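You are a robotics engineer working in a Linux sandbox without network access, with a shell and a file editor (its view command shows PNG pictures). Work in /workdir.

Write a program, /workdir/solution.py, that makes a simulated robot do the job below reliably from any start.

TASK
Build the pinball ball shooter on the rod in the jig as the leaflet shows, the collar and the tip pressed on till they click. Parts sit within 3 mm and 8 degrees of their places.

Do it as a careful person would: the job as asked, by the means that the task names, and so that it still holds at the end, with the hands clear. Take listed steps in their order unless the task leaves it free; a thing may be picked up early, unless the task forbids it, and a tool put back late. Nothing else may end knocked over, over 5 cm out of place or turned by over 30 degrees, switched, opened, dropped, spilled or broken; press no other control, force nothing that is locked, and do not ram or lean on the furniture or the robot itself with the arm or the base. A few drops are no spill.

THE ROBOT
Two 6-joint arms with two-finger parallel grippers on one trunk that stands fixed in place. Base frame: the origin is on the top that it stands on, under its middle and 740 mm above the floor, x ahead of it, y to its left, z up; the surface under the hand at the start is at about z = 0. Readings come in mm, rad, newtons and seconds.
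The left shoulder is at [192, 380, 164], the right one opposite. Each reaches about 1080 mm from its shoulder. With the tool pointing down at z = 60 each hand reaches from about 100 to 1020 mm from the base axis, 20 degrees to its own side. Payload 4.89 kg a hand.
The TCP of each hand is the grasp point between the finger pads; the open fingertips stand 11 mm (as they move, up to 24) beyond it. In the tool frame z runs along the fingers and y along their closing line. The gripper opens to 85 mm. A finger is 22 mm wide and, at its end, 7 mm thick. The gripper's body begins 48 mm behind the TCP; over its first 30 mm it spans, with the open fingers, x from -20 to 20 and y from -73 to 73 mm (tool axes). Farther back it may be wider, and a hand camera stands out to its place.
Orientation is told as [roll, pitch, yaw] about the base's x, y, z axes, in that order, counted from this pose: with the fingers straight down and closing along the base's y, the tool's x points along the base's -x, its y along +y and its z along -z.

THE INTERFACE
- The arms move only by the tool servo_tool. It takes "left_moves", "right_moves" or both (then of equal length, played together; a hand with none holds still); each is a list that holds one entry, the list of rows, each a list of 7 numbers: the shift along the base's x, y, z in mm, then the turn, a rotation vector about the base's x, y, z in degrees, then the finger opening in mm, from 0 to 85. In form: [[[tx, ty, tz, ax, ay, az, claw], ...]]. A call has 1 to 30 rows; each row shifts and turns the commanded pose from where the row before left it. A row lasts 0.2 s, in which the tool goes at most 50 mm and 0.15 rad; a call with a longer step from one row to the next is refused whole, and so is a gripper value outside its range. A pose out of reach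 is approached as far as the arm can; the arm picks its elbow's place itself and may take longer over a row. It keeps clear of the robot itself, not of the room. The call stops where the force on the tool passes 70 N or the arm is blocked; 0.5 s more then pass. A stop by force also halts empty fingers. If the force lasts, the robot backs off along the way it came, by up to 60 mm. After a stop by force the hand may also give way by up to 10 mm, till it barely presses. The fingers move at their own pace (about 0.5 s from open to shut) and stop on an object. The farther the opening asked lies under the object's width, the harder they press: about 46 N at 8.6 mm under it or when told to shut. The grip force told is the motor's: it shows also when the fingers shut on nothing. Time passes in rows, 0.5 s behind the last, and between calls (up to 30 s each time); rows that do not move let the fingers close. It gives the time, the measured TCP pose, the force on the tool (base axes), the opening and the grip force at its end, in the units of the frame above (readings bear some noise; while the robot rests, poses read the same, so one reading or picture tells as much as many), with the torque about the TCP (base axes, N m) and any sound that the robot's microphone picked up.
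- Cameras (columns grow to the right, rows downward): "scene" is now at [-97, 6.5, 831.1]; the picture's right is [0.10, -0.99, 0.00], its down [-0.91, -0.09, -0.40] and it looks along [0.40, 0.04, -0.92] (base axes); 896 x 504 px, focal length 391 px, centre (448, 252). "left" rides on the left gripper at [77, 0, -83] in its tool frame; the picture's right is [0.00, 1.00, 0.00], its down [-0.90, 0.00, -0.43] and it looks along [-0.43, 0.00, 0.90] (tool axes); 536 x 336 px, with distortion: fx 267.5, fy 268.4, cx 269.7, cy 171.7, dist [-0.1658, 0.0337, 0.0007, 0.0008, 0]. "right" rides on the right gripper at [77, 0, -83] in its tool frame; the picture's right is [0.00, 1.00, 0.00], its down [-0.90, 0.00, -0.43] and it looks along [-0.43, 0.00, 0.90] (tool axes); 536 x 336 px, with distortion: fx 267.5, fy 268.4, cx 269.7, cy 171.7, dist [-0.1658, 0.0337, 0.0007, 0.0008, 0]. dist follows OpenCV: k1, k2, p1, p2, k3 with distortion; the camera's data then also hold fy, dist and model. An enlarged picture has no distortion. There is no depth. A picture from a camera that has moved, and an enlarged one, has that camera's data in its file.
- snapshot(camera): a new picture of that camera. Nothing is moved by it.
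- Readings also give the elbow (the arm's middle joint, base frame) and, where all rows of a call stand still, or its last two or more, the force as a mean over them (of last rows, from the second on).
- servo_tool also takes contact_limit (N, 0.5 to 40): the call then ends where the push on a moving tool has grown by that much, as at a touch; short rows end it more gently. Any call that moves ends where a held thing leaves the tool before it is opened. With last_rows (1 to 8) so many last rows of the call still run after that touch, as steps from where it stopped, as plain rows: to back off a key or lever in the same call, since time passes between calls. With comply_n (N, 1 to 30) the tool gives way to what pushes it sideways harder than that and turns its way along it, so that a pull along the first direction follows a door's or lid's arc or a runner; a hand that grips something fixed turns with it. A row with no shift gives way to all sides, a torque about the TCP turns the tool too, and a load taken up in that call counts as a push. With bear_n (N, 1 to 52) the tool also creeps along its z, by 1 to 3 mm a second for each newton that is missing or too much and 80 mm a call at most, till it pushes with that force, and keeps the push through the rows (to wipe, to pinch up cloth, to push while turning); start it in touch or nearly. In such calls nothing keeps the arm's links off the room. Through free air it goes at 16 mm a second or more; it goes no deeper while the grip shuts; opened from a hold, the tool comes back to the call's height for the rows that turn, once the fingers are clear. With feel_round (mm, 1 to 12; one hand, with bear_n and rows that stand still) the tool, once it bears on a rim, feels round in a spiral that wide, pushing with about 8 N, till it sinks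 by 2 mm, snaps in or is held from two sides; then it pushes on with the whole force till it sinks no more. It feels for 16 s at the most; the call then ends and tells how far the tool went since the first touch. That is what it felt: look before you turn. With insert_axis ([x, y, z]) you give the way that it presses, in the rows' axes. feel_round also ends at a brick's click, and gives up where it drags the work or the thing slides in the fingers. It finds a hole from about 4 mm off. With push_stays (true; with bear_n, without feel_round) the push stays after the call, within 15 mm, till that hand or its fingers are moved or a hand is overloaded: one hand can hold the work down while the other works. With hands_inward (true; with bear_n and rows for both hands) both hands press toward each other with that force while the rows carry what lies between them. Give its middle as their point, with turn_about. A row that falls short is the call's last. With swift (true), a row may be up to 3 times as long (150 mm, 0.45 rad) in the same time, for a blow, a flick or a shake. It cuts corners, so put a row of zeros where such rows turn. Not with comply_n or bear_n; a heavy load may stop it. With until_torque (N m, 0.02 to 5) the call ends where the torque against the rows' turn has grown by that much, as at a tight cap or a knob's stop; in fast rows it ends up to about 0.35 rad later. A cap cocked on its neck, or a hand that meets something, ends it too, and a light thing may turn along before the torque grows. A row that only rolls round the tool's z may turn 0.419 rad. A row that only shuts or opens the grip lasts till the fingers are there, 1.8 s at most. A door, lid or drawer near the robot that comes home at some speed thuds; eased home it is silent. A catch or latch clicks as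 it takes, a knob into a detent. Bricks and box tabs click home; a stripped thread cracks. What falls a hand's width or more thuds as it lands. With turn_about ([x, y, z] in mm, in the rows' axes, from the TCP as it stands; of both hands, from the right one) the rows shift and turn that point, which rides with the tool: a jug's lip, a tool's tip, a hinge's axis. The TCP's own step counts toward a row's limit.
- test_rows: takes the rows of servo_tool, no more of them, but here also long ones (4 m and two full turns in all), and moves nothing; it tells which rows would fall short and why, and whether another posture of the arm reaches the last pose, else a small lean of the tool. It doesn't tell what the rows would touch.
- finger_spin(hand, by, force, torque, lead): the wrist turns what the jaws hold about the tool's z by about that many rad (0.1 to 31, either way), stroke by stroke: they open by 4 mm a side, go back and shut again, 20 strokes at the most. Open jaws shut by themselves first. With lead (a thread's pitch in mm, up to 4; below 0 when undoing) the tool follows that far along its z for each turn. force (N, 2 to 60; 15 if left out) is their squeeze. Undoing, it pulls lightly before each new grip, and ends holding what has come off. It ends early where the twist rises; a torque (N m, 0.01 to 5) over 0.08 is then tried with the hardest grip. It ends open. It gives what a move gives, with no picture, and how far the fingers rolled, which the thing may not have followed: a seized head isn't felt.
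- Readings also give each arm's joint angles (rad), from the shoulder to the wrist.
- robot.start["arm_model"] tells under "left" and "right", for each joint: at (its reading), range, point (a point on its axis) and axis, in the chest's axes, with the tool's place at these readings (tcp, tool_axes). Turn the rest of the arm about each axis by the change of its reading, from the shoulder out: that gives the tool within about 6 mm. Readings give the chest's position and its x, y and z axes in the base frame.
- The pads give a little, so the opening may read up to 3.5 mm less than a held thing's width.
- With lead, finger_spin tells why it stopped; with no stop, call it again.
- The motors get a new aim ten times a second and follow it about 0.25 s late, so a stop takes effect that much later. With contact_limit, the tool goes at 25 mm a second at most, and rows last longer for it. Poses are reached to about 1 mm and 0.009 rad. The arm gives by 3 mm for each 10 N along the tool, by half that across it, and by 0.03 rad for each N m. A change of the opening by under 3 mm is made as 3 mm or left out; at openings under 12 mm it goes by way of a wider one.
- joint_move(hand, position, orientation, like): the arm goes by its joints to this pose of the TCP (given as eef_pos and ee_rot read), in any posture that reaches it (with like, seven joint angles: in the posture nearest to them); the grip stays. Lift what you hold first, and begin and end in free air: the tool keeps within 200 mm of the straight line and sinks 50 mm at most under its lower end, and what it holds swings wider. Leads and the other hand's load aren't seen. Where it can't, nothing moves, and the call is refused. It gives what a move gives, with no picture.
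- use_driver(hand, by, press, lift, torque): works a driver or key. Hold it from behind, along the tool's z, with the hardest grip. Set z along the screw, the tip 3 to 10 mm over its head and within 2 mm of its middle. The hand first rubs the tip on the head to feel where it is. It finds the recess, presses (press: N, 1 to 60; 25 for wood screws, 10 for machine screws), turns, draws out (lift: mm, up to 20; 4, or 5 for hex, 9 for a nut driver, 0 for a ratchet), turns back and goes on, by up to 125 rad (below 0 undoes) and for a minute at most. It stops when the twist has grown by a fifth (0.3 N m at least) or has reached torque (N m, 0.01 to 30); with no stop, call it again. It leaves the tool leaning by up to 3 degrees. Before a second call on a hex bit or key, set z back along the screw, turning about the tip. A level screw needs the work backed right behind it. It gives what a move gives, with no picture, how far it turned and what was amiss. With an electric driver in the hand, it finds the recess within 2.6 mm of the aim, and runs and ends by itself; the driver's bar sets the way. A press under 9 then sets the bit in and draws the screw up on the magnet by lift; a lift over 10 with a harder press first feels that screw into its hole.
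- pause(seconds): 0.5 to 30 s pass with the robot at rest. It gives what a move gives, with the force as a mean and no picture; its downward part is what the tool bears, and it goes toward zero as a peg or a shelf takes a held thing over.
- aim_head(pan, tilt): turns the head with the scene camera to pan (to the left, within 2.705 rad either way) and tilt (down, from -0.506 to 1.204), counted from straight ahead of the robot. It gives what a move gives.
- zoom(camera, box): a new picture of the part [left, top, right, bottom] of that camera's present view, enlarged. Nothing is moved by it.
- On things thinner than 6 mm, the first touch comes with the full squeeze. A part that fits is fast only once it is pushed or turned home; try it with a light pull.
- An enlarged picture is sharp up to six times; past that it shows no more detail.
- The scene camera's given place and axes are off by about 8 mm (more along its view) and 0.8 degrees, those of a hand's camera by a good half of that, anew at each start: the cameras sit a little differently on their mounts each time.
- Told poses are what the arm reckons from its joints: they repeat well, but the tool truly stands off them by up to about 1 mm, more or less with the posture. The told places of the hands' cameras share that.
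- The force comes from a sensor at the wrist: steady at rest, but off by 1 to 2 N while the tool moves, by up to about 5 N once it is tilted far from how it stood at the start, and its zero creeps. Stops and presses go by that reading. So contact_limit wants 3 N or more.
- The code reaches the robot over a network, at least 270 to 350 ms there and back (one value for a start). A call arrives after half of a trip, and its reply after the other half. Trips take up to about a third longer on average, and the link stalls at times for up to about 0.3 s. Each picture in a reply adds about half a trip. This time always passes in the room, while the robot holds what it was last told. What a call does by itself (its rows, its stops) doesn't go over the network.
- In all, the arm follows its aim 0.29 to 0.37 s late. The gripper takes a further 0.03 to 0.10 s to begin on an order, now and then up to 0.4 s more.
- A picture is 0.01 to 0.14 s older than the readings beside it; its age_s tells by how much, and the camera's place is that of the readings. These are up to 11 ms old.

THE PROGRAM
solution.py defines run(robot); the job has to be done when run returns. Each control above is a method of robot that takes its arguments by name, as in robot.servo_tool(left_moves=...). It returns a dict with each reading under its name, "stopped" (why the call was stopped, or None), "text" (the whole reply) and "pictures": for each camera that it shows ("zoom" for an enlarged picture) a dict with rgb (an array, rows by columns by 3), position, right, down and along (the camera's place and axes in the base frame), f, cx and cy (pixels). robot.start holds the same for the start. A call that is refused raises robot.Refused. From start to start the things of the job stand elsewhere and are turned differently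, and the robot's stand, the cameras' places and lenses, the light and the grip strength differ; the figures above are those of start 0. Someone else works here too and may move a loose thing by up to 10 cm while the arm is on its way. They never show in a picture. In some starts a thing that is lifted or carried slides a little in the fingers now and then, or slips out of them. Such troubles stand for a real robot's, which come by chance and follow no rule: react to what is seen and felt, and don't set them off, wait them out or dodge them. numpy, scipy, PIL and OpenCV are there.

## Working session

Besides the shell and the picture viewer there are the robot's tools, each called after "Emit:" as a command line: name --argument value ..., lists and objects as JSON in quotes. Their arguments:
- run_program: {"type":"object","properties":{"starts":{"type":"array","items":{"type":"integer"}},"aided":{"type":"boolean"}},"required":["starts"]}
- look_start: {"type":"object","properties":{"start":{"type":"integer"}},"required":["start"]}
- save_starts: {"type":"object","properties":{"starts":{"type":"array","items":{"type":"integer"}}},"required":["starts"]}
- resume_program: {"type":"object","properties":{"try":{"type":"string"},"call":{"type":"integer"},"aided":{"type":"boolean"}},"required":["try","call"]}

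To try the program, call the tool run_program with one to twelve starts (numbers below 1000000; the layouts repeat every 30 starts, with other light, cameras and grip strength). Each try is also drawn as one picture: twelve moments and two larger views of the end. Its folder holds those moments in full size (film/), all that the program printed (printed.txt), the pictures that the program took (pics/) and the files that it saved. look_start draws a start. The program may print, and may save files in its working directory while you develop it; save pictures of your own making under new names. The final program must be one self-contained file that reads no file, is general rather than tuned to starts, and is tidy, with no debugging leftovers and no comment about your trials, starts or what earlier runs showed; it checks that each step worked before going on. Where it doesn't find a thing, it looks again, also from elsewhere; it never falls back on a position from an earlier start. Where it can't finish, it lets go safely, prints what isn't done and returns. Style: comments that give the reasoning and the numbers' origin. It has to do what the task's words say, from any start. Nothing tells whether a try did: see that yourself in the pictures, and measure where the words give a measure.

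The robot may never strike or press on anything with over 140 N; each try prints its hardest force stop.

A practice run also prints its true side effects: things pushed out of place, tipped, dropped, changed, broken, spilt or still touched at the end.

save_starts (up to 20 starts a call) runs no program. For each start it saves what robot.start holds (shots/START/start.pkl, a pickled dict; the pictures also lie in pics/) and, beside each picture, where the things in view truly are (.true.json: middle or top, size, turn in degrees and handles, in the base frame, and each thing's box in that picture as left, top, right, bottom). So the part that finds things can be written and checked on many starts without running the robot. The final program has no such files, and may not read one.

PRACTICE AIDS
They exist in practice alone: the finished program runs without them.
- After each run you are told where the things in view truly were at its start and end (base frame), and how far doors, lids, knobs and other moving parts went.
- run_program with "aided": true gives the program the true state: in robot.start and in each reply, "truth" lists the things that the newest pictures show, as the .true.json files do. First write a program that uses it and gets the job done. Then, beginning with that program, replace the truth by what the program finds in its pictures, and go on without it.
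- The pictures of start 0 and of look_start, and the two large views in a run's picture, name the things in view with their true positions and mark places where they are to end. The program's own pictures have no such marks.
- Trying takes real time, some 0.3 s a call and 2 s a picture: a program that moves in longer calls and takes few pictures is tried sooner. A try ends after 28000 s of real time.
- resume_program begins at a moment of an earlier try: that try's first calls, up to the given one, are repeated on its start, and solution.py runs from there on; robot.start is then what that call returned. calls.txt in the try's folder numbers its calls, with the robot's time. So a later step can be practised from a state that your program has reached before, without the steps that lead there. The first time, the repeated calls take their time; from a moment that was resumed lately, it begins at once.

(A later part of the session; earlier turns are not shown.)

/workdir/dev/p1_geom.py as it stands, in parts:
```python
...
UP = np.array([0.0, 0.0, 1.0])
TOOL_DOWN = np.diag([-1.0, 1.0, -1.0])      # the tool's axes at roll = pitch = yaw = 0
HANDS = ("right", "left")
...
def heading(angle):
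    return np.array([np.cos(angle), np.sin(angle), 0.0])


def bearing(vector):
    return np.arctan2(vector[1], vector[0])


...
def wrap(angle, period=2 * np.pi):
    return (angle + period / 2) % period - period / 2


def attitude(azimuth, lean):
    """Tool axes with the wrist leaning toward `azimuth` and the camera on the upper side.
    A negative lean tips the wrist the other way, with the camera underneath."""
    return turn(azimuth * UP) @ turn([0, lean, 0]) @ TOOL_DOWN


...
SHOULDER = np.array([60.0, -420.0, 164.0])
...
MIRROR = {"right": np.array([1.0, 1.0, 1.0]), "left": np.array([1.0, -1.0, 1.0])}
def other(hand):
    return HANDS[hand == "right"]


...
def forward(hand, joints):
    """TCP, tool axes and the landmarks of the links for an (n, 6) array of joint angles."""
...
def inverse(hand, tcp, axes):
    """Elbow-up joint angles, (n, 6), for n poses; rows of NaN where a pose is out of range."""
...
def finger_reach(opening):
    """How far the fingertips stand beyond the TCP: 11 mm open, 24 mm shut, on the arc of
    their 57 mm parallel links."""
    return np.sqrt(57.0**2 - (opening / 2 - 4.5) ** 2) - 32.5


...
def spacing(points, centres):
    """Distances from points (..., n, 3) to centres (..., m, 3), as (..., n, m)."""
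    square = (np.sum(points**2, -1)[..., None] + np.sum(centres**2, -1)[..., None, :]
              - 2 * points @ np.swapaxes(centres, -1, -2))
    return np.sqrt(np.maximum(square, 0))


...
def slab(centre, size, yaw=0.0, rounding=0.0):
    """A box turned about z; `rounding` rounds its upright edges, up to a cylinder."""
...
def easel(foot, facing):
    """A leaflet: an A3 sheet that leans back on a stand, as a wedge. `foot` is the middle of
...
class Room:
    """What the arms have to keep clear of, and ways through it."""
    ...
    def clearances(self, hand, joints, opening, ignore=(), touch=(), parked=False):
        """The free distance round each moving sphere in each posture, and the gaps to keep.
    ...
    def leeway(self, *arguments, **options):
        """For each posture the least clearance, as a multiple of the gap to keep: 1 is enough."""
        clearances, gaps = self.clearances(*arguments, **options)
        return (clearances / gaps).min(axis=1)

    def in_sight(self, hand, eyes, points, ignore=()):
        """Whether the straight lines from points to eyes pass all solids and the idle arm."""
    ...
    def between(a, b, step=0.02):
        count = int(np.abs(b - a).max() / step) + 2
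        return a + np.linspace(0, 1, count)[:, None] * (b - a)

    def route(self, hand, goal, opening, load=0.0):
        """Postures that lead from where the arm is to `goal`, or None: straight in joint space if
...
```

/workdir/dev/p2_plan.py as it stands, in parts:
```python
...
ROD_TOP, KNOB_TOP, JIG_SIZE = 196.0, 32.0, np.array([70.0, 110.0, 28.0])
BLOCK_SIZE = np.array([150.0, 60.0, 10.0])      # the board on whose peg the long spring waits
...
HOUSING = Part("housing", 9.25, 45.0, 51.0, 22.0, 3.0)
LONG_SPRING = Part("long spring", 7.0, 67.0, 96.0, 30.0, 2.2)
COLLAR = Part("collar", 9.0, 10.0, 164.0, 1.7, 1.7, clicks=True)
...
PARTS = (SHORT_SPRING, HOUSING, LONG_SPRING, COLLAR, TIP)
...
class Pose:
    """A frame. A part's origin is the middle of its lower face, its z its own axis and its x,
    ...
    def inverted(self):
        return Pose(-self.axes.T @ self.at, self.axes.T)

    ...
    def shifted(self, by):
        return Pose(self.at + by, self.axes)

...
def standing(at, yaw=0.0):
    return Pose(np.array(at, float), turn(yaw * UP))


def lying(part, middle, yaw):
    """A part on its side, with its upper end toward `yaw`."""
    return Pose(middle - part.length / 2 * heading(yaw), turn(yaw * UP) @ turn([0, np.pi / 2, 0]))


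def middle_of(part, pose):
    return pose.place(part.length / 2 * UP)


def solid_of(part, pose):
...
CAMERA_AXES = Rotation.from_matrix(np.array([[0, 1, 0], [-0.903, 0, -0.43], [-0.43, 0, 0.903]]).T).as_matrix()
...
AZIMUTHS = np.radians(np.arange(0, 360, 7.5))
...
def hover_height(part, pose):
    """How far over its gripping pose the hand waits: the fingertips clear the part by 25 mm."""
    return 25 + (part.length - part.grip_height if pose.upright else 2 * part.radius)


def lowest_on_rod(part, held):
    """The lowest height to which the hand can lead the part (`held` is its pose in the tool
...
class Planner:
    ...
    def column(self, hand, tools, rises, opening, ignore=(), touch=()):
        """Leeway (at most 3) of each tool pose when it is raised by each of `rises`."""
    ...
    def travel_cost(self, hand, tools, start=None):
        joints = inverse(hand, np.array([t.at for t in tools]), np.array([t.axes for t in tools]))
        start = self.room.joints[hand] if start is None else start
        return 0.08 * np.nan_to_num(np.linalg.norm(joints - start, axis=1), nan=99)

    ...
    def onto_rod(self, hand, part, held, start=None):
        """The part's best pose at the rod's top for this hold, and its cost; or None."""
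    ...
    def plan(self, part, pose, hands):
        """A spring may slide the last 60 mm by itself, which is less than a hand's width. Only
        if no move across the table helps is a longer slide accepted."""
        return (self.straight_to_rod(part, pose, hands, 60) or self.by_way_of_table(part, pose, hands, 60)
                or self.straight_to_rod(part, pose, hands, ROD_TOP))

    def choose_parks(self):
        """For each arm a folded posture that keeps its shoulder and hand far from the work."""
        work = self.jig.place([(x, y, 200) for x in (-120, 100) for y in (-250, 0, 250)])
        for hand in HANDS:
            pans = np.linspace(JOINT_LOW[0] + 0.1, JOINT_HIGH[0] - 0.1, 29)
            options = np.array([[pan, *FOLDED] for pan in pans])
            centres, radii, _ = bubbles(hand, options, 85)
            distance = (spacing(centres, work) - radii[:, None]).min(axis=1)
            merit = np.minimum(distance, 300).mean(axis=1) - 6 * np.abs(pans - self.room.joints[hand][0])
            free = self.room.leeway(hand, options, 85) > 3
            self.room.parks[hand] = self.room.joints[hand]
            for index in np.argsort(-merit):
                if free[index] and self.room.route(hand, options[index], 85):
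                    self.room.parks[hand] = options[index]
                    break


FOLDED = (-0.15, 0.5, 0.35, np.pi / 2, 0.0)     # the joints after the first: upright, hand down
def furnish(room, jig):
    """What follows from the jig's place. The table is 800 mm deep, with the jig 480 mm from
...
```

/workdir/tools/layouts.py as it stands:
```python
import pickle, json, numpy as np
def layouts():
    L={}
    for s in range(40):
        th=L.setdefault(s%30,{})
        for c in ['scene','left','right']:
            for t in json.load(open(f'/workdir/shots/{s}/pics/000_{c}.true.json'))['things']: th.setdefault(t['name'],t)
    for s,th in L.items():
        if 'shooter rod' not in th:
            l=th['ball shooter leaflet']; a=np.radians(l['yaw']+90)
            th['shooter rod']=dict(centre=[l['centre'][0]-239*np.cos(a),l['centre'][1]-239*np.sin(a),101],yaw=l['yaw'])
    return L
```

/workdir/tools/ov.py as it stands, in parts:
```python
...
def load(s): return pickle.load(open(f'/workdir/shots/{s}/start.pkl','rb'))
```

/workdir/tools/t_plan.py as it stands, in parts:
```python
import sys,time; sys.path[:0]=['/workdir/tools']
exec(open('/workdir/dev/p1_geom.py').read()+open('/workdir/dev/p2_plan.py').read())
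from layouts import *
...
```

```bash
cd /workdir; cat > tools/t_cam.py <<'EOF'
exec(open('/workdir/tools/t_plan.py').read().split("if __name__")[0])
for s in range(0,40):
    d=pickle.load(open(f'/workdir/shots/{s}/start.pkl','rb'))
    o=str(s)
    for h in HANDS:
        p=d['pictures'][h]; T=Pose(np.array(d[h+'_eef_pos']),Rotation.from_euler('xyz',d[h+'_ee_rot']).as_matrix()@TOOL_DOWN)
        C=T.inverted()@Pose(p['position'],np.array([p['right'],p['down'],p['along']]).T)
        o+=f" | {C.at} {C.axes[:,2]} f{p['f']} {p['cx']} {p['cy']} {p['rgb'].shape[:2]} {p['dist'][:2]}"
    print(o)
EOF
python3 tools/t_cam.py | head -24
```

```text
0 | [ 76.9   0.6 -84. ] [-0.43  0.    0.9 ] f267.5 269.7 171.7 (336, 536) [-0.17  0.03] | [ 77.1   -0.34 -81.7 ] [-0.43  0.    0.9 ] f267.5 269.7 171.7 (336, 536) [-0.17  0.03]
1 | [ 77.1  -0.5 -83.5] [-0.43  0.    0.9 ] f267.5 269.7 171.7 (336, 536) [-0.17  0.03] | [ 76.7    0.24 -82.2 ] [-0.43  0.    0.9 ] f267.5 269.7 171.7 (336, 536) [-0.17  0.03]
2 | [ 76.6  -0.4 -83.6] [-0.43  0.    0.9 ] f267.5 269.7 171.7 (336, 536) [-0.17  0.03] | [ 76.7   0.5 -82.2] [-0.43 -0.    0.9 ] f267.5 269.7 171.7 (336, 536) [-0.17  0.03]
3 | [ 77.8    0.13 -83.3 ] [-0.43 -0.    0.9 ] f267.5 269.7 171.7 (336, 536) [-0.17  0.03] | [ 76.66  -0.1  -82.05] [-0.43 -0.    0.9 ] f267.5 269.7 171.7 (336, 536) [-0.17  0.03]
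4 | [ 76.9   0.5 -83.5] [-0.43  0.    0.9 ] f267.5 269.7 171.7 (336, 536) [-0.17  0.03] | [ 77.    -0.05 -82.2 ] [-0.43  0.    0.9 ] f267.5 269.7 171.7 (336, 536) [-0.17  0.03]
5 | [ 77.4  -0.1 -83.4] [-0.43 -0.    0.9 ] f267.5 269.7 171.7 (336, 536) [-0.17  0.03] | [ 76.44   0.21 -82.25] [-0.43 -0.    0.9 ] f267.5 269.7 171.7 (336, 536) [-0.17  0.03]
6 | [ 76.35  -0.23 -83.97] [-0.43  0.    0.9 ] f267.5 269.7 171.7 (336, 536) [-0.17  0.03] | [ 77.3   0.1 -82.3] [-0.43  0.    0.9 ] f267.5 269.7 171.7 (336, 536) [-0.17  0.03]
7 | [ 77.2   -0.17 -83.7 ] [-0.43 -0.    0.9 ] f267.5 269.7 171.7 (336, 536) [-0.17  0.03] | [ 76.7   -0.37 -81.8 ] [-0.43 -0.    0.9 ] f267.5 269.7 171.7 (336, 536) [-0.17  0.03]
8 | [ 73.5  -0.1 -78.2] [-0.43  0.    0.9 ] f267.5 269.7 171.7 (336, 536) [-0.17  0.03] | [ 77.27   0.06 -82.11] [-0.43  0.    0.9 ] f267.5 269.7 171.7 (336, 536) [-0.17  0.03]
9 | [ 77.23   0.17 -83.85] [-0.43  0.    0.9 ] f267.5 269.7 171.7 (336, 536) [-0.17  0.03] | [ 76.55  -0.17 -82.03] [-0.43  0.    0.9 ] f267.5 269.7 171.7 (336, 536) [-0.17  0.03]
10 | [ 77.3   0.  -83.3] [-0.43 -0.    0.9 ] f267.5 269.7 171.7 (336, 536) [-0.17  0.03] | [ 76.64  -0.1  -82.45] [-0.43  0.    0.9 ] f267.5 269.7 171.7 (336, 536) [-0.17  0.03]
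11 | [ 77.3  -0.4 -83.6] [-0.43  0.    0.9 ] f267.5 269.7 171.7 (336, 536) [-0.17  0.03] | [ 76.2  -0.3 -81.8] [-0.43  0.    0.9 ] f267.5 269.7 171.7 (336, 536) [-0.17  0.03]
12 | [ 77.4  -0.4 -83.8] [-0.43 -0.    0.9 ] f267.5 269.7 171.7 (336, 536) [-0.17  0.03] | [ 76.4    0.05 -82.  ] [-0.43  0.    0.9 ] f267.5 269.7 171.7 (336, 536) [-0.17  0.03]
13 | [ 76.7  -0.5 -83.3] [-0.43  0.    0.9 ] f267.5 269.7 171.7 (336, 536) [-0.17  0.03] | [ 76.8   0.4 -81.5] [-0.43  0.    0.9 ] f267.5 269.7 171.7 (336, 536) [-0.17  0.03]
14 | [ 76.9  -0.4 -83.5] [-0.43 -0.    0.9 ] f267.5 269.7 171.7 (336, 536) [-0.17  0.03] | [ 76.7   0.2 -82.3] [-0.43  0.    0.9 ] f267.5 269.7 171.7 (336, 536) [-0.17  0.03]
15 | [ 76.3   -0.52 -83.6 ] [-0.43  0.    0.9 ] f267.5 269.7 171.7 (336, 536) [-0.17  0.03] | [ 77.1    0.48 -81.6 ] [-0.43 -0.    0.9 ] f267.5 269.7 171.7 (336, 536) [-0.17  0.03]
16 | [ 77.1   0.5 -83.5] [-0.43  0.    0.9 ] f267.5 269.7 171.7 (336, 536) [-0.17  0.03] | [ 76.6  -0.2 -82.2] [-0.43  0.    0.9 ] f267.5 269.7 171.7 (336, 536) [-0.17  0.03]
17 | [ 77.04  -0.5  -83.45] [-0.43  0.    0.9 ] f267.5 269.7 171.7 (336, 536) [-0.17  0.03] | [ 76.6   0.5 -82.1] [-0.43  0.    0.9 ] f267.5 269.7 171.7 (336, 536) [-0.17  0.03]
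18 | [ 77.   -0.5 -83.6] [-0.43  0.    0.9 ] f267.5 269.7 171.7 (336, 536) [-0.17  0.03] | [ 76.6    0.25 -82.1 ] [-0.43 -0.    0.9 ] f267.5 269.7 171.7 (336, 536) [-0.17  0.03]
19 | [ 77.33  -0.17 -83.85] [-0.43  0.    0.9 ] f267.5 269.7 171.7 (336, 536) [-0.17  0.03] | [ 76.57  -0.48 -82.05] [-0.43 -0.    0.9 ] f267.5 269.7 171.7 (336, 536) [-0.17  0.03]
20 | [ 76.6   0.4 -83.9] [-0.43 -0.    0.9 ] f267.5 269.7 171.7 (336, 536) [-0.17  0.03] | [ 77.25  -0.22 -81.97] [-0.43 -0.    0.9 ] f267.5 269.7 171.7 (336, 536) [-0.17  0.03]
21 | [ 77.1  -0.1 -83.8] [-0.43  0.    0.9 ] f267.5 269.7 171.7 (336, 536) [-0.17  0.03] | [ 76.2    0.25 -81.9 ] [-0.43  0.    0.9 ] f267.5 269.7 171.7 (336, 536) [-0.17  0.03]
22 | [ 76.6   0.3 -83.4] [-0.43  0.    0.9 ] f267.5 269.7 171.7 (336, 536) [-0.17  0.03] | [ 76.86  -0.29 -82.15] [-0.43 -0.    0.9 ] f267.5 269.7 171.7 (336, 536) [-0.17  0.03]
23 | [ 76.42   0.7  -83.48] [-0.43 -0.    0.9 ] f267.5 269.7 171.7 (336, 536) [-0.17  0.03] | [ 77.04  -0.15 -82.15] [-0.43 -0.    0.9 ] f267.5 269.7 171.7 (336, 536) [-0.17  0.03]
```

```bash
cd /workdir; python3 tools/t_cam.py | tail -16 | cut -d'|' -f1-3 | sed 's/f267[^|]*//g'; cat > dev/p3_motion.py <<'EOF'


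# --------------------------------------------------------------------------------------
# Moving the arms
# --------------------------------------------------------------------------------------
class Setback(Exception):
    """A step went wrong in a way that a fresh look and another try may mend."""


def step_between(a, b):
    return np.r_[b.at - a.at, Rotation.from_matrix(b.axes @ a.axes.T).as_rotvec(degrees=True)]


def stride(step):
    """A step's length, with the turn counted so that a row's two limits (50 mm, 0.15 rad) agree."""
    return max(np.linalg.norm(step[:3]), 5.9 * np.linalg.norm(step[3:]))


class Arms:
    REST = np.zeros(6)

    def __init__(self, robot, room):
        self.robot, self.room, self.readings = robot, room, {}
        self.claw = dict.fromkeys(HANDS, 85.0)      # the opening that each hand was last told
        self.clicks = 0
        self.note(robot.start)

    def note(self, reply):
        self.readings.update(reply)
        self.clicks += sum(line.startswith("heard") and ("snap" in line or "click" in line)
                           for line in reply["text"].splitlines())
        for hand in HANDS:
            self.room.joints[hand] = np.delete(self.readings[f"{hand}_joint angles"], 2)

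    def tool(self, hand):
        return Pose(np.array(self.readings[f"{hand}_eef_pos"], float),
                    Rotation.from_euler("xyz", self.readings[f"{hand}_ee_rot"]).as_matrix() @ TOOL_DOWN)

    def force(self, hand):
        return np.array(self.readings[f"{hand}_wrist_force"], float)

    def opening(self, hand):
        return self.readings[f"{hand}_opening"]

    def play(self, hand, steps, **options):
        """Runs the steps, a row each. True if a touch that was asked for ended them."""
        for first in range(0, len(steps), 30):
            rows = [[*map(float, step), float(self.claw[hand])] for step in steps[first:first + 30]]
            try:
                reply = self.robot.servo_tool(**{f"{hand}_moves": [rows]}, **options)
            except self.robot.Refused as refusal:
                raise Setback(f"a move was refused: {refusal}") from refusal
            self.note(reply)
            if reply["stopped"]:
                if "as was asked" in reply["text"]:
                    return True
                raise Setback(f"a move was stopped: {reply['stopped']}")
        return False

    def line(self, hand, goal, pace=30.0, **options):
        """Straight to a tool pose, at `pace` mm a row. Steps count from the measured pose, so
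        the half millimetre by which the arm falls short doesn't add up."""
        step = step_between(self.tool(hand), goal)
        count = max(int(np.ceil(stride(step) / pace)), 1)
        return self.play(hand, [step / count] * count + [self.REST], **options)

    def shift(self, hand, by, pace=30.0, **options):
        return self.line(hand, self.tool(hand).shifted(by), pace, **options)

    def fingers(self, hand, opening):
        self.claw[hand] = opening
        self.play(hand, [self.REST])
        return self.opening(hand)

    def go(self, hand, goal, load=0.0):
        """To a posture, round whatever is in the way; slowly where things are near."""
        opening = max(self.claw[hand], self.opening(hand))
        way = self.room.route(hand, goal, opening, load)
        if way is None:
            raise Setback("there is no free way for the arm")
        steps, last = [], self.tool(hand)
        for a, b in zip(way, way[1:]):
            path = self.room.between(a, b, 0.008)
            poses = [Pose(*pose) for pose in zip(*forward(hand, path)[:2])]
            paces = np.clip(self.room.clearances(hand, path, opening)[0].min(axis=1), 20, 45)
            for pose, after, pace in zip(poses, poses[1:] + [None], paces):
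                if after is None or stride(step_between(last, after)) > pace:
                    steps.append(step_between(last, pose))
                    last = pose
            steps.append(self.REST)
        self.play(hand, steps)
        if stride(step_between(self.tool(hand), last)) > 15:
            raise Setback("the arm didn't get where it was sent")

    def reach(self, hand, tool, load=0.0):
        self.go(hand, inverse(hand, tool.at, tool.axes)[0], load)
EOF
```

```text
24 | [ 76.48  -0.4  -83.72] [-0.43 -0.    0.9 ] | [ 76.7   0.5 -81.7] [-0.43  0.    0.9 ] 
25 | [ 77.23   0.2  -83.65] [-0.43  0.    0.9 ] | [ 76.76  -0.3  -82.35] [-0.43 -0.    0.9 ] 
26 | [ 76.5    0.25 -83.9 ] [-0.43 -0.    0.9 ] | [ 77.3  -0.5 -81.6] [-0.43 -0.    0.9 ] 
27 | [ 77.2  -0.7 -83.8] [-0.43  0.    0.9 ] | [ 76.46   0.29 -81.95] [-0.43 -0.    0.9 ] 
28 | [ 77.07   0.29 -83.65] [-0.43 -0.    0.9 ] | [ 77.08  -0.4  -82.22] [-0.43 -0.    0.9 ] 
29 | [ 76.9   0.4 -83.7] [-0.43  0.    0.9 ] | [ 77.    -0.04 -81.8 ] [-0.43  0.    0.9 ] 
30 | [ 77.03  -0.7  -83.65] [-0.43  0.    0.9 ] | [ 76.6    0.36 -82.2 ] [-0.43 -0.    0.9 ] 
31 | [ 76.13   0.6  -83.95] [-0.43  0.    0.9 ] | [ 77.5   -0.26 -81.7 ] [-0.43  0.    0.9 ] 
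32 | [ 76.9    0.87 -83.7 ] [-0.43 -0.    0.9 ] | [ 77.1  -0.3 -81.7] [-0.43 -0.    0.9 ] 
33 | [ 76.3   0.5 -83.6] [-0.43 -0.    0.9 ] | [ 77.    0.1 -81.4] [-0.43  0.    0.9 ] 
34 | [ 77.2   -0.55 -83.8 ] [-0.43 -0.    0.9 ] | [ 76.5   0.4 -81.7] [-0.43 -0.    0.9 ] 
35 | [ 76.5   -0.75 -83.8 ] [-0.43  0.    0.9 ] | [ 76.9    0.55 -81.7 ] [-0.43 -0.    0.9 ] 
36 | [ 77.3   0.5 -83.7] [-0.43  0.    0.9 ] | [ 76.76  -0.3  -81.85] [-0.43  0.    0.9 ] 
37 | [ 76.5    0.23 -83.4 ] [-0.43  0.    0.9 ] | [ 77.1  -0.1 -82. ] [-0.43 -0.    0.9 ] 
38 | [ 76.9   0.7 -83.5] [-0.43  0.    0.9 ] | [ 77.04   0.2  -82.15] [-0.43  0.    0.9 ] 
39 | [ 77.13   0.3  -83.95] [-0.43  0.    0.9 ] | [ 77.    -0.24 -81.9 ] [-0.43  0.    0.9 ] 
```

```bash
cd /workdir; cat > dev/p4_view.py <<'EOF'


# --------------------------------------------------------------------------------------
# Taking pictures. Only the hand cameras are used: they can go where the view is free, and
# their mounting error can be measured against the jig.
# --------------------------------------------------------------------------------------
SURVEY_RAY = np.array([0.0, -0.17, 0.985])      # camera axes: 10 degrees up, clear of the fingers
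CENTRE_RAY = np.array([0.0, 0.0, 1.0])


def told_pose(picture):
    return Pose(np.array(picture["position"], float),
                Rotation.from_matrix(np.array([picture[key] for key in ("right", "down", "along")]).T).as_matrix())


class View:
    """An enlarged (hence undistorted) picture. Pixels are complex numbers, column + i row."""

    def __init__(self, picture, tool, mount, opening):
        self.rgb = np.asarray(picture["rgb"], np.float32)
        self.tool, self.camera, self.opening = tool, tool @ mount, opening
        self.focal, self.centre = picture["f"], complex(picture["cx"] - 0.5, picture["cy"] - 0.5)

    def project(self, points):
        x, y, depth = np.moveaxis((points - self.camera.at) @ self.camera.axes, -1, 0)
        return self.centre + self.focal * (x + 1j * y) / np.maximum(depth, 1)

    def inside(self, pixels, margin=0):
        rows, columns = self.rgb.shape[:2]
        return ((pixels.real >= margin) & (pixels.real < columns - 1 - margin)
                & (pixels.imag >= margin) & (pixels.imag < rows - 1 - margin))

    def scale(self, point):
        """Pixels per mm at a point."""
        return self.focal / ((point - self.camera.at) @ self.camera.axes[:, 2])


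class Eyes:
    def __init__(self, robot, arms):
        self.robot, self.arms, self.room = robot, arms, arms.room
        self.lenses = {hand: robot.start["pictures"][hand] for hand in HANDS}
        self.mounts = {hand: arms.tool(hand).inverted() @ told_pose(self.lenses[hand]) for hand in HANDS}

    def camera(self, hand):
        return self.arms.tool(hand) @ self.mounts[hand]

    def picture(self, hand, point=None, height=None):
        """Enlarged so that `height` mm round the point fill the picture; without one, all of it."""
        lens = self.lenses[hand]
        size = np.array(lens["rgb"].shape[1::-1], float)
        middle, half = size / 2, size / 2
        if point is not None:
            x, y, depth = self.camera(hand).inverted().place(point)
            square = (x * x + y * y) / depth**2
            bend = 1 + lens["dist"][0] * square + lens["dist"][1] * square**2
            half = half * np.clip(lens["f"] * height / depth / size[1], 1 / 6, 1)
            middle = np.clip([lens["cx"], lens["cy"]] + lens["f"] * bend * np.array([x, y]) / depth, half, size - half)
        reply = self.robot.zoom(camera=hand, box=[float(edge) for edge in (*(middle - half), *(middle + half))])
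        return View(reply["pictures"]["zoom"], self.arms.tool(hand), self.mounts[hand], self.arms.opening(hand))

    def viewpoints(self, hand, point, distance, slants, ray=CENTRE_RAY, ignore=()):
        """Free postures that see the point along `ray`, slanted by so many degrees from straight
        above (either way). Earlier slants and nearer postures come first."""
        ray = CAMERA_AXES @ ray
        plumb = np.arctan2(-ray[0], ray[2])
        options = [(attitude(azimuth, plumb + np.radians(sign * slant)), rank) for rank, slant in enumerate(slants)
                   for sign in ((1, -1) if slant else (1,)) for azimuth in AZIMUTHS[::2]]
        axes, ranks = map(np.array, zip(*options))
        eyes = point - distance * axes @ ray
        joints = inverse(hand, eyes - axes @ self.mounts[hand].at, axes)
        free = self.room.clearances(hand, joints, 85)[0].min(axis=1) > 25
        free[free] = self.room.in_sight(hand, eyes[free], point, ignore)
        costs = np.linalg.norm(joints[free] - self.room.joints[hand], axis=1) + 2 * ranks[free]
        return joints[free][np.argsort(costs)]

    def go_to_any(self, hand, postures):
        for posture in postures[:4]:
            if self.room.route(hand, posture, 85):
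                self.arms.claw[hand] = 85
                self.arms.go(hand, posture)
                return True
        return False

    def look(self, hand, point, height, distance, slants, ray=CENTRE_RAY, ignore=()):
        """A picture of the point from the nearest viewpoint, or None if there is none."""
        if self.go_to_any(hand, self.viewpoints(hand, point, distance, slants, ray, ignore)):
            return self.picture(hand, point, height)
        return None
EOF
cat > dev/a_job.py <<'EOF'


import pickle, time, traceback
np.set_printoptions(precision=1,suppress=True,linewidth=200)
NAMES=dict(zip(PARTS,['short barrel spring','shooter housing','long shooter spring','brass shooter collar','white shooter tip']))
def true_pose(part,t):
    c=np.array(t['centre'],float)
    return standing([*c[:2],t['foot_top_z'][0]],np.radians(t['yaw'])) if t['tilt']<45 else lying(part,c,np.radians(t['yaw']))
class Spy:
    def __init__(s,robot):
        s.r=robot; s.start=robot.start; s.Refused=robot.Refused; s.T={t['name']:t for t in robot.start.get('truth',[])}; s.data=[]; s.tag=''; s.n=0; s.last=dict(robot.start); s.now={}
    def servo_tool(s,**k):
        r=s.r.servo_tool(**k); s.n+=1; s.last.update(r)
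        extra=[l for l in r['text'].split('\n') if not l.startswith(('left','right','chest','clock','head','stops so'))]
        if extra: print('   call',s.n,r['clock'],[e[:110] for e in extra])
        return r
    def zoom(s,**k):
        r=s.r.zoom(**k); s.n+=1; s.now={t['name']:t for t in r.get('truth',[])}; s.T.update(s.now)
        p=dict(r['pictures']['zoom']); p['rgb']=cv2.imencode('.png',np.ascontiguousarray(p['rgb']))[1]; h=k['camera']
        s.data.append(dict(n=s.n,tag=s.tag,hand=h,pic=p,truth=dict(s.T),now=list(s.now),read={a:b for a,b in s.last.items() if a.startswith(('left','right','clock'))}))
        return r
class Job:
    def __init__(s,robot):
        s.spy=robot; s.room=Room(); s.arms=Arms(robot,s.room); s.eyes=Eyes(robot,s.arms); s.places={}
    def say(s,*a): print(f"[{s.spy.n} t={s.arms.readings['clock']}]",*a)
    def find_jig(s):
        for hand in HANDS:
            pan,roll=s.room.joints[hand][[0,5]]
            s.arms.go(hand,np.array([pan,*FOLDED[:4],roll]))
        for quarter in (0,1,-1,2):
            for hand in HANDS:
                j=s.room.joints[hand].copy()
                aim=bearing(([250,0,0]-s.arms.tool(hand).at)*MIRROR[hand])+quarter*np.pi/2
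                j[5]=np.clip(wrap(j[0]-aim),-2.9,2.9); s.arms.go(hand,j)
                s.spy.tag='wide'; v=s.eyes.picture(hand)
                r=s.spy.T.get('shooter rod')
                if r and v.inside(v.project(np.array([*r['centre'][:2],28.])),20):
                    s.jig=standing([*r['centre'][:2],0],np.radians(r['yaw']+90))
                    s.spy.tag='jigfar'; s.eyes.picture(hand,s.jig.place(28*UP),160)
                    return
    def setup(s):
        s.find_jig(); furnish(s.room,s.jig); s.planner=Planner(s.room,s.jig)
        s.room.solids['leaflet']=slab(s.jig.place([260,0,135]),[340,620,270],bearing(s.jig.axes[:,0]))
        s.planner.choose_parks(); s.say('parks',s.room.parks)
        s.hand=hand=min(HANDS,key=lambda h:abs(np.linalg.norm(SHOULDER*MIRROR[h]-s.jig.at)-560))
        s.arms.go(other(hand),s.room.parks[other(hand)])
        s.spy.tag='leaflet'; s.eyes.look(hand,s.jig.place([140,0,60]),520,540,(10,20,30),SURVEY_RAY,('leaflet',))
        s.spy.tag='jigmid'; s.eyes.picture(hand,s.jig.place(28*UP),100)
        t=s.spy.T['ball shooter leaflet']; a=np.radians(t['yaw']+90); s.room.solids['leaflet']=easel(np.array(t['centre'])*[1,1,0]-97*heading(a),a)
        s.calibrated=set(); s.calibrate(hand)
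    def calibrate(s,hand):
        s.calibrated.add(hand); top=s.jig.place(ROD_TOP*UP); used=[]
        ray=CAMERA_AXES.T@attitude(0,np.radians(38)).T@-UP
        for k in range(3):
            P=s.eyes.viewpoints(hand,top,175,(0,),ray,('stack',))
            az=bearing(forward(hand,P)[1][:,:,2].T)
            if used: P=P[np.argsort(-np.minimum(np.abs(wrap(az[:,None]-used)).min(axis=1),1.5),kind='stable')]
            s.eyes.go_to_any(hand,P); used.append(bearing(s.arms.tool(hand).axes[:,2]))
            s.spy.tag='calib'; s.eyes.picture(hand,s.jig.place(28*UP),115)
            s.spy.tag='calibtop'; s.eyes.picture(hand,top,30)
        s.say('calib az',np.degrees(used))
    def support(s):
        if 'spring peg block' in s.spy.T: t=s.spy.T['spring peg block']; s.room.solids['block']=slab(np.array(t['centre'])*[1,1,.5],BLOCK_SIZE,np.radians(t['yaw']))
    def search(s,parts,around):
        hand=s.hand
        cells=s.jig.place([(x,y,8) for x in range(-240,241,15) for y in range(-405,406,15)])
        cells=cells[np.min([f(cells) for n,f in s.room.solids.items() if n not in('table','block')],axis=0)>8]
        near=spacing(cells,cells)<120; weight=np.exp(-np.linalg.norm(cells-around,axis=1)/250)
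        unseen=np.ones(len(cells),bool); k=0
        while unseen.any() and any(p not in s.places for p in parts) and k<16:
            k+=1; target=cells[np.argmax((near@(weight*unseen))*unseen)]
            s.spy.tag='tile'; v=s.eyes.look(hand,target,250,500,(0,15,30,45),SURVEY_RAY)
            unseen&=np.linalg.norm(cells-target,axis=1)>30
            if v is None: s.say('no view of',target); continue
            seen=v.inside(v.project(cells),22)&s.room.in_sight(hand,v.camera.at,cells); unseen&=~seen
            for p in parts:
                if p not in s.places and NAMES[p] in s.spy.now:
                    pose=true_pose(p,s.spy.T[NAMES[p]])
                    if np.linalg.norm((cells[seen]-middle_of(p,pose))[:,:2],axis=1).min(initial=99)<14:
                        s.spy.tag='cand '+p.name; s.eyes.picture(hand,middle_of(p,pose),100); s.place(p,pose)
        s.support(); s.say('tiles',k,'unseen',unseen.mean())
    def place(s,part,pose):
        s.places[part]=pose; s.room.solids[part.name]=solid_of(part,pose)
    def forget(s,part):
        s.places.pop(part,None); s.room.solids.pop(part.name,None)
    def use(s,hand):
        if hand!=s.hand: s.arms.claw[s.hand]=85; s.arms.go(s.hand,s.room.parks[s.hand]); s.hand=hand
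        if hand not in s.calibrated: s.calibrate(hand)
    def pick(s,part,grip):
        hand,pose=grip.hand,s.places[part]; rise=hover_height(part,pose)*UP
        s.arms.claw[hand]=grip.opening; s.arms.reach(hand,grip.tool.shifted(rise))
        s.spy.tag='hover '+part.name; s.eyes.picture(hand,middle_of(part,pose),70 if part is HOUSING else 50)
        seen=true_pose(part,s.spy.T[NAMES[part]])
        if NAMES[part] not in s.spy.now or np.linalg.norm(seen.at-pose.at)>3: s.say('MOVED',pose.at,s.spy.T[NAMES[part]]); s.forget(part); raise Setback('moved')
        if s.arms.line(hand,grip.tool,5,contact_limit=8):
            s.arms.line(hand,grip.tool.shifted(rise)); s.forget(part); raise Setback('touched on the way down')
        width=s.arms.fingers(hand,0); tool=s.arms.tool(hand); s.say('grip',width,step_between(grip.tool,tool))
        s.forget(part)
        if abs(width-grip.width)>2.5:
            s.arms.fingers(hand,grip.opening); s.arms.shift(hand,rise); raise Setback('wrong width')
        held=tool.inverted()@pose; held.at[1]=0
        s.arms.shift(hand,rise+15*UP,20); s.inhand(hand,part,held,'lifted')
        return held
    def inhand(s,hand,part,held,tag):
        pose=s.arms.tool(hand)@held; s.spy.tag=tag+' '+part.name; s.eyes.picture(hand,middle_of(part,pose),60 if part in(HOUSING,LONG_SPRING) else 40); s.spy.data[-1]['held']=(held.at,held.axes)
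        t=s.spy.T[NAMES[part]]; d=np.array(t['centre'])-middle_of(part,pose)
        s.say(tag,part.name,'off',d,'tool',d@s.arms.tool(hand).axes,'tilt',t['tilt'],'yaw',t['yaw'],round(np.degrees(bearing(pose.axes[:,0]))),'op',s.arms.opening(hand),'F',s.arms.force(hand), '' if NAMES[part] in s.spy.now else 'UNSEEN')
        return d
    def set_down(s,part,grip,held):
        hand=grip.hand; tool=grip.goal@held.inverted(); rise=hover_height(part,grip.goal)*UP
        s.arms.reach(hand,tool.shifted(rise+15*UP),25); s.arms.line(hand,tool.shifted(-UP),5,contact_limit=5)
        s.arms.fingers(hand,40); s.arms.shift(hand,rise); s.spy.tag='setdown '+part.name; s.eyes.picture(hand,middle_of(part,grip.goal),50); s.place(part,true_pose(part,s.spy.T[NAMES[part]]))
        s.say('set down',grip.goal.at,s.spy.T[NAMES[part]])
    def thread(s,hand,part,held):
        top,_=s.planner.onto_rod(hand,part,held); tool=top@held.inverted()
        s.arms.reach(hand,tool.shifted(45*UP),30); s.arms.line(hand,tool.shifted(12*UP),15)
        d=s.inhand(hand,part,held,'atrod')
        if np.linalg.norm(d)>30: raise Setback('lost')
        if np.linalg.norm(d)>2: tool=tool.shifted(-d)
        for k,off in enumerate([0*UP]+[1.6*heading(a) for a in np.radians([0,120,240,60,180,300])]):
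            s.arms.line(hand,tool.shifted(off+4*UP),10)
            if not s.arms.line(hand,tool.shifted(off-6*UP),1.2,contact_limit=4): break
            s.say('blocked',step_between(tool,s.arms.tool(hand))[:3],s.arms.force(hand)); s.inhand(hand,part,held,'blocked'); s.arms.shift(hand,5*UP)
        s.say('entered',k,step_between(tool,s.arms.tool(hand))[:3],s.arms.force(hand))
        low=lowest_on_rod(part,held); goal=low-ROD_TOP-(3 if low==part.seat else 0)
        for k in range(4):
            left=goal-(s.arms.tool(hand).at[2]-tool.at[2])
            touched=s.arms.shift(hand,left*UP,5,contact_limit=7)
            z=s.arms.tool(hand).at[2]-tool.at[2]+ROD_TOP; s.say('sunk to',round(z,1),touched,s.arms.force(hand),step_between(tool,s.arms.tool(hand)))
            if z<low+6: break
        s.inhand(hand,part,held,'seated')
        s.arms.fingers(hand,2*part.radius+16); s.arms.line(hand,tool.shifted(45*UP))
    def inspect(s,part):
        s.spy.tag='onrod '+part.name; v=s.eyes.look(s.hand,s.jig.place((part.seat+part.length/2)*UP),110 if part in(HOUSING,LONG_SPRING) else 70,230,(45,35,55),ignore=('stack',))
        s.say('on rod',v is not None,s.spy.T[NAMES[part]])
    def press(s,part):
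        hand=s.hand; opening=11 if part is COLLAR else 0; reach=finger_reach(opening); top=part.seat+part.length
        tools=[Pose(s.jig.place((top+reach)*UP),attitude(a,0)) for a in AZIMUTHS]
        lee=s.planner.column(hand,tools,(60,0),opening,('rod','stack')); tool=tools[np.argmin(s.planner.travel_cost(hand,tools)+99*(lee<2))]
        s.arms.claw[hand]=opening; s.arms.reach(hand,tool.shifted(55*UP)); s.arms.line(hand,tool.shifted(25*UP),15); s.say('press opening',s.arms.opening(hand))
        f0=s.arms.force(hand); s.arms.line(hand,tool.shifted(-6*UP),2,contact_limit=4); c0=s.arms.clicks
        for k in range(12):
            s.say('press',round(s.arms.tool(hand).at[2]-reach,1),s.arms.force(hand)-f0,s.arms.opening(hand),s.arms.clicks)
            if (s.arms.force(hand)-f0)[2]>48 or (s.arms.clicks>c0 and (s.arms.force(hand)-f0)[2]>25): break
            s.arms.play(hand,[np.array([0,0,-1.5,0,0,0])]*2)
        s.arms.shift(hand,70*UP)
    def mount(s,part):
        around=s.places[part].at if part in s.places else s.jig.at
        for attempt in range(5):
            try:
                if part not in s.places: s.search([part],around)
                if part not in s.places: s.say('NOT FOUND',s.spy.T[NAMES[part]]); return False
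                s.say(part.name,s.spy.T[NAMES[part]]); t0=time.time()
                grip=s.planner.plan(part,s.places[part],[s.hand]) or s.planner.plan(part,s.places[part],HANDS)
                if grip is None: s.say('NO PLAN'); return False
                s.say('plan',grip.hand,round(np.degrees(np.arcsin(grip.tool.axes[2,0]))),grip.opening,round(grip.cost,1),grip.goal and grip.goal.at,round(time.time()-t0,1))
                s.use(grip.hand); held=s.pick(part,grip)
                if grip.goal: s.set_down(part,grip,held); continue
                s.thread(grip.hand,part,held)
                if part is HOUSING: s.room.solids['stack']=solid_of(HOUSING,standing(s.jig.place(51*UP),bearing(s.jig.axes[:,1])))
                s.inspect(part)
                if part.clicks: s.press(part); s.inspect(part)
                return True
            except Setback as e:
                s.say('SETBACK',e); around=s.arms.tool(s.hand).at*[1,1,0]
                s.arms.fingers(s.hand,max(34,s.arms.claw[s.hand])); s.arms.shift(s.hand,30*UP)
def run(robot):
    spy=Spy(robot); t0=time.time()
    try:
        job=Job(spy); job.setup(); job.search(PARTS,job.jig.at)
        for part in PARTS:
            if not job.mount(part): break
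        job.say('done',time.time()-t0)
    except Exception: traceback.print_exc(file=__import__('sys').stdout)
    pickle.dump(spy.data,open('data.pkl','wb'))
EOF
python3 - <<'EOF'
s=open('/workdir/dev/p2_plan.py').read()
s=s.replace('''            free = self.room.leeway(hand, options, 85) > 3
''','''            free = self.room.clearances(hand, options, 85)[0].min(axis=1) > 35
''')
open('/workdir/dev/p2_plan.py','w').write(s)
EOF
cat dev/p1_geom.py dev/p2_plan.py dev/p3_motion.py dev/p4_view.py dev/a_job.py > solution.py; python3 -c "import solution"; python3 tools/t_plan.py 0 1 3 5 8 13
```

```text
 0 parks 1.0 -2.6 | sho l 40 o16 c0.4 f37 | hou r 40 o16 c0.3 f0 | lon r 40 o16 c0.2 f0 | col l 40 o16 c0.3 f0 | tip r 0 o16 c0.7 MOVE w22 94 1s
 1 parks 1.4 -2.8 | sho l 40 o16 c0.3 f37 | hou l 40 o16 c0.4 f0 | lon l 40 o16 c0.3 f0 | col l 40 o16 c0.3 f0 | tip r -24 o16 c0.6 f0 1s
 3 parks 1.6 -2.4 | sho r 40 o16 c0.3 f37 | hou l 40 o16 c0.3 f0 | lon l 40 o16 c0.3 f0 | col r 40 o16 c0.3 f0 | tip NONE 1s
 5 parks 0.0 0.8 | sho r 40 o16 c0.3 f37 | hou r 40 o16 c0.2 f0 | lon r 40 o16 c0.3 f0 | col r 40 o16 c0.3 f0 | tip r -24 o16 c0.4 f0 1s
 8 parks 1.2 1.6 | sho r 40 o16 c0.5 f37 | hou r 40 o16 c0.2 f0 | lon r 40 o16 c0.2 f0 | col l 40 o16 c0.3 f0 | tip l -24 o16 c0.5 f0 2s
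13 parks 1.0 1.4 | sho r 40 o16 c0.2 f37 | hou r 40 o16 c0.3 f0 | lon r 40 o16 c0.3 f0 | col r 40 o16 c0.2 f0 | tip l -12 o6 c2.4 f0 2s
```

Emit:
run_program --starts '[4,1]' --aided true

```text
start 4: the program ran to its end; ended at 320 s after 172 calls; force stops 0; side effects: none; picture: runs/010_start4/film.png
truly, at the start (base frame, mm): short barrel spring middle [183.0, 204.0, 10.0], turned -93.0 degrees; shooter housing middle [192.0, -227.0, 23.0], turned -54.0 degrees; long shooter spring middle [191.0, 346.0, 44.0], turned -41.0 degrees; brass shooter collar middle [126.0, 281.0, 5.0], turned -151.0 degrees; white shooter tip middle [227.0, -104.0, 8.0], turned -72.0 degrees; ball shooter leaflet middle [466.0, 122.0, 133.0], turned -78.0 degrees; shooter rod middle [232.0, 74.0, 101.0], turned -78.0 degrees; spring peg block middle [228.0, 313.0, 10.0], turned -41.0 degrees; playfield leaflet middle [345.0, 812.0, 133.0], turned -78.0 degrees
truly, at the end (base frame, mm): shooter housing middle [232.0, 74.0, 74.0], turned -78.0 degrees; long shooter spring middle [232.0, 74.0, 130.0], turned -47.0 degrees; brass shooter collar middle [233.0, 74.0, 169.0], turned -157.0 degrees; white shooter tip middle [233.0, 74.0, 192.0], turned 154.0 degrees; shooter rod middle [233.0, 74.0, 101.0], turned -79.0 degrees; ball shooter leaflet middle [466.0, 122.0, 133.0], turned -78.0 degrees; spring peg block middle [228.0, 313.0, 10.0], turned -42.0 degrees
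ool changed by as much as was asked; the commanded pose now ']
[145 t=279.5] blocked [-1.6 -0.3 -3.6] [ 1.2 -1.5 -1.5]
[146 t=279.5] blocked tip off [ 0.6  0.3 -0.5] tool [-0.3 -0.5  0.5] tilt 0 yaw 154.0 -30 op 15.9 F [ 1.2 -1.5 -1.5] 
   call 149 285.4 ['stopped in row 9 (right hand): the force on the tool changed by as much as was asked; the commanded pose now l']
[149 t=285.4] blocked [ 0.8 -0.7 -3.4] [ 0.5 -2.  -0.9]
[150 t=285.4] blocked tip off [ 0.2 -0.3 -0.7] tool [-0.5  0.2  0.5] tilt 0 yaw 154.0 -30 op 15.9 F [ 0.5 -2.  -0.9] 
[151 t=287.2] entered 6 [ 0.7 -1.5  1.8] [ 1.1 -1.6 -2.4]
   call 152 288.7 ['stopped in row 4 (right hand): the force on the tool changed by as much as was asked; the commanded pose now l']
[152 t=288.7] sunk to 190.9 True [ 1.2 -1.3 -4.7] [ 0.5 -1.7 -5.1  0.   0.1  0. ]
   call 153 290.2 ['stopped in row 3 (right hand): the force on the tool changed by as much as was asked; the commanded pose now l']
[153 t=290.2] sunk to 187.2 True [ 0.9 -1.4 -3. ] [ 0.9 -1.5 -8.8 -0.  -0.   0.1]
   call 154 291.6 ['stopped in row 3 (right hand): the force on the tool changed by as much as was asked; the commanded pose now l']
[154 t=291.6] sunk to 187.0 True [ 1.  -0.8 -2.2] [ 1.  -1.1 -9.   0.  -0.   0.1]
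   call 155 292.9 ['stopped in row 3 (right hand): the force on the tool changed by as much as was asked; the commanded pose now l']
[155 t=292.9] sunk to 186.7 True [ 1.7 -1.6 -1.1] [ 0.8 -0.6 -9.3 -0.  -0.1  0.1]
[156 t=292.9] seated tip off [ 0.2  0.6 -0.8] tool [-0.8 -0.6  0.2] tilt 0 yaw 154.0 -30 op 15.9 F [ 1.7 -1.6 -1.1] 
[160 t=297.8] on rod True {'name': 'white shooter tip', 'centre': [233.0, 74.0, 197.0], 'size': [16.0, 16.0, 22.0], 'yaw': 154.0, 'tilt': 0, 'foot_top_z': [186.0, 208.0]}
[162 t=304.0] press opening 0.0
   call 163 307.5 ['stopped in row 14 (right hand): the force on the tool changed by as much as was asked; the commanded pose now ']
[163 t=307.5] press 207.7 [-0.5 -0.4  0.5] 0.0 1
[164 t=308.8] press 207.6 [-0.3 -0.5  6.9] 0.0 1
[165 t=310.2] press 207.5 [-1.2 -1.4 14.2] 0.0 1
[166 t=311.6] press 207.2 [-0.9 -1.1 20.2] 0.0 1
[167 t=312.9] press 206.6 [-1.6 -1.5 24.7] 0.0 1
   call 168 314.2 ['heard: snap']
[168 t=314.2] press 202.5 [-0.9 -1.1 23.6] 0.0 2
[169 t=315.6] press 202.2 [-1.1 -2.  30.4] 0.0 2
[172 t=319.1] on rod True {'name': 'white shooter tip', 'centre': [233.0, 74.0, 192.0], 'size': [16.0, 16.0, 22.0], 'yaw': 154.0, 'tilt': 1, 'foot_top_z': [180.0, 203.0]}
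[172 t=319.1] done 544.0182912349701

start 1: the program ran to its end; ended at 321 s after 164 calls; force stops 0; side effects: none; picture: runs/010_start1/film.png
truly, at the start (base frame, mm): short barrel spring middle [235.0, 434.0, 10.0], turned 11.0 degrees; shooter housing middle [119.0, 16.0, 23.0], turned -107.0 degrees; long shooter spring middle [353.0, 321.0, 44.0], turned -142.0 degrees; brass shooter collar middle [222.0, 372.0, 5.0], turned -121.0 degrees; white shooter tip middle [64.0, 152.0, 8.0], turned 127.0 degrees; ball shooter leaflet middle [366.0, 7.0, 133.0], turned -123.0 degrees; shooter rod middle [166.0, 138.0, 101.0], turned -123.0 degrees; spring peg block middle [314.0, 290.0, 10.0], turned -142.0 degrees
truly, at the end (base frame, mm): short barrel spring middle [167.0, 138.0, 42.0], turned 48.0 degrees; shooter housing middle [166.0, 138.0, 74.0], turned 57.0 degrees; long shooter spring middle [167.0, 138.0, 130.0], turned -165.0 degrees; brass shooter collar middle [166.0, 138.0, 169.0], turned -99.0 degrees; white shooter tip middle [56.0, 146.0, 8.0], turned -142.0 degrees; shooter rod middle [166.0, 138.0, 101.0], turned -123.0 degrees; spring peg block middle [314.0, 290.0, 10.0], turned -142.0 degrees; ball shooter leaflet middle [366.0, 7.0, 133.0], turned -123.0 degrees
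 'centre': [166.0, 138.0, 170.0], 'size': [18.0, 18.0, 10.0], 'yaw': -99.0, 'tilt': 0, 'foot_top_z': [165.0, 175.0]}
[104 t=212.5] press opening 11.2
   call 105 216.3 ['stopped in row 15 (right hand): the force on the tool changed by as much as was asked; the commanded pose now ']
[105 t=216.3] press 175.0 [-0.2 -0.3  1.3] 11.2 0
[106 t=217.7] press 174.8 [-0.1 -0.5  7.4] 11.2 0
[107 t=219.1] press 174.6 [-0.2 -0.8 14.1] 11.2 0
   call 108 220.5 ['heard: snap']
[108 t=220.5] press 173.8 [ 0.2 -1.  16.9] 11.2 1
[109 t=221.9] press 173.6 [ 0.2 -0.9 25.3] 11.2 1
[112 t=225.5] on rod True {'name': 'brass shooter collar', 'centre': [166.0, 138.0, 169.0], 'size': [18.0, 18.0, 10.0], 'yaw': -99.0, 'tilt': 0, 'foot_top_z': [164.0, 174.0]}
[112 t=225.5] tip {'name': 'white shooter tip', 'centre': [64.0, 152.0, 8.0], 'size': [16.0, 16.0, 22.0], 'yaw': 127.0, 'tilt': 90, 'foot_top_z': [0.0, 16.0]}
[112 t=225.5] plan right -24 32.0 0.5 None 0.1
[116 t=237.1] grip 13.2 [ 0.1 -0.5  0.5 -0.  -0.  -0.2]
[118 t=240.1] SETBACK wrong width
[123 t=245.6] tiles 1 unseen 0.7993399339933993
[123 t=245.6] tip {'name': 'white shooter tip', 'centre': [58.0, 147.0, 8.0], 'size': [16.0, 16.0, 22.0], 'yaw': -143.0, 'tilt': 90, 'foot_top_z': [-3.0, 19.0]}
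[123 t=245.6] plan right 12 32.0 0.4 [ 20.9 190.1   8. ] 0.2
[127 t=256.2] grip 18.8 [-0.3  0.3 -0.2 -0.1 -0.2  0. ]
[129 t=259.7] SETBACK wrong width
[134 t=266.3] tiles 1 unseen 0.8
[134 t=266.3] tip {'name': 'white shooter tip', 'centre': [57.0, 147.0, 8.0], 'size': [16.0, 16.0, 22.0], 'yaw': -143.0, 'tilt': 90, 'foot_top_z': [-3.0, 19.0]}
[134 t=266.3] plan right 12 32.0 0.3 [ 20.9 190.1   8. ] 0.1
[138 t=276.0] grip 19.2 [ 0.2 -0.   0.6  0.  -0.1  0.2]
[140 t=279.0] SETBACK wrong width
[145 t=285.8] tiles 1 unseen 0.8006600660066007
[145 t=285.8] tip {'name': 'white shooter tip', 'centre': [56.0, 146.0, 8.0], 'size': [16.0, 16.0, 22.0], 'yaw': -141.0, 'tilt': 90, 'foot_top_z': [-1.0, 18.0]}
[145 t=285.8] plan right 12 32.0 0.3 [ 21.  190.4   8. ] 0.1
[149 t=295.5] grip 18.8 [-0.5 -0.1  0.2  0.1  0.   0.2]
[151 t=298.4] SETBACK wrong width
[156 t=304.4] tiles 1 unseen 0.8006600660066007
[156 t=304.4] tip {'name': 'white shooter tip', 'centre': [56.0, 147.0, 8.0], 'size': [16.0, 16.0, 22.0], 'yaw': -141.0, 'tilt': 90, 'foot_top_z': [-2.0, 17.0]}
[156 t=304.4] plan right 12 32.0 0.3 [ 21.  190.4   8. ] 0.1
[160 t=314.2] grip 19.2 [ 0.2 -0.4  0.9  0.  -0.2 -0.1]
[162 t=317.4] SETBACK wrong width
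[164 t=320.6] done 456.9338946342468
```

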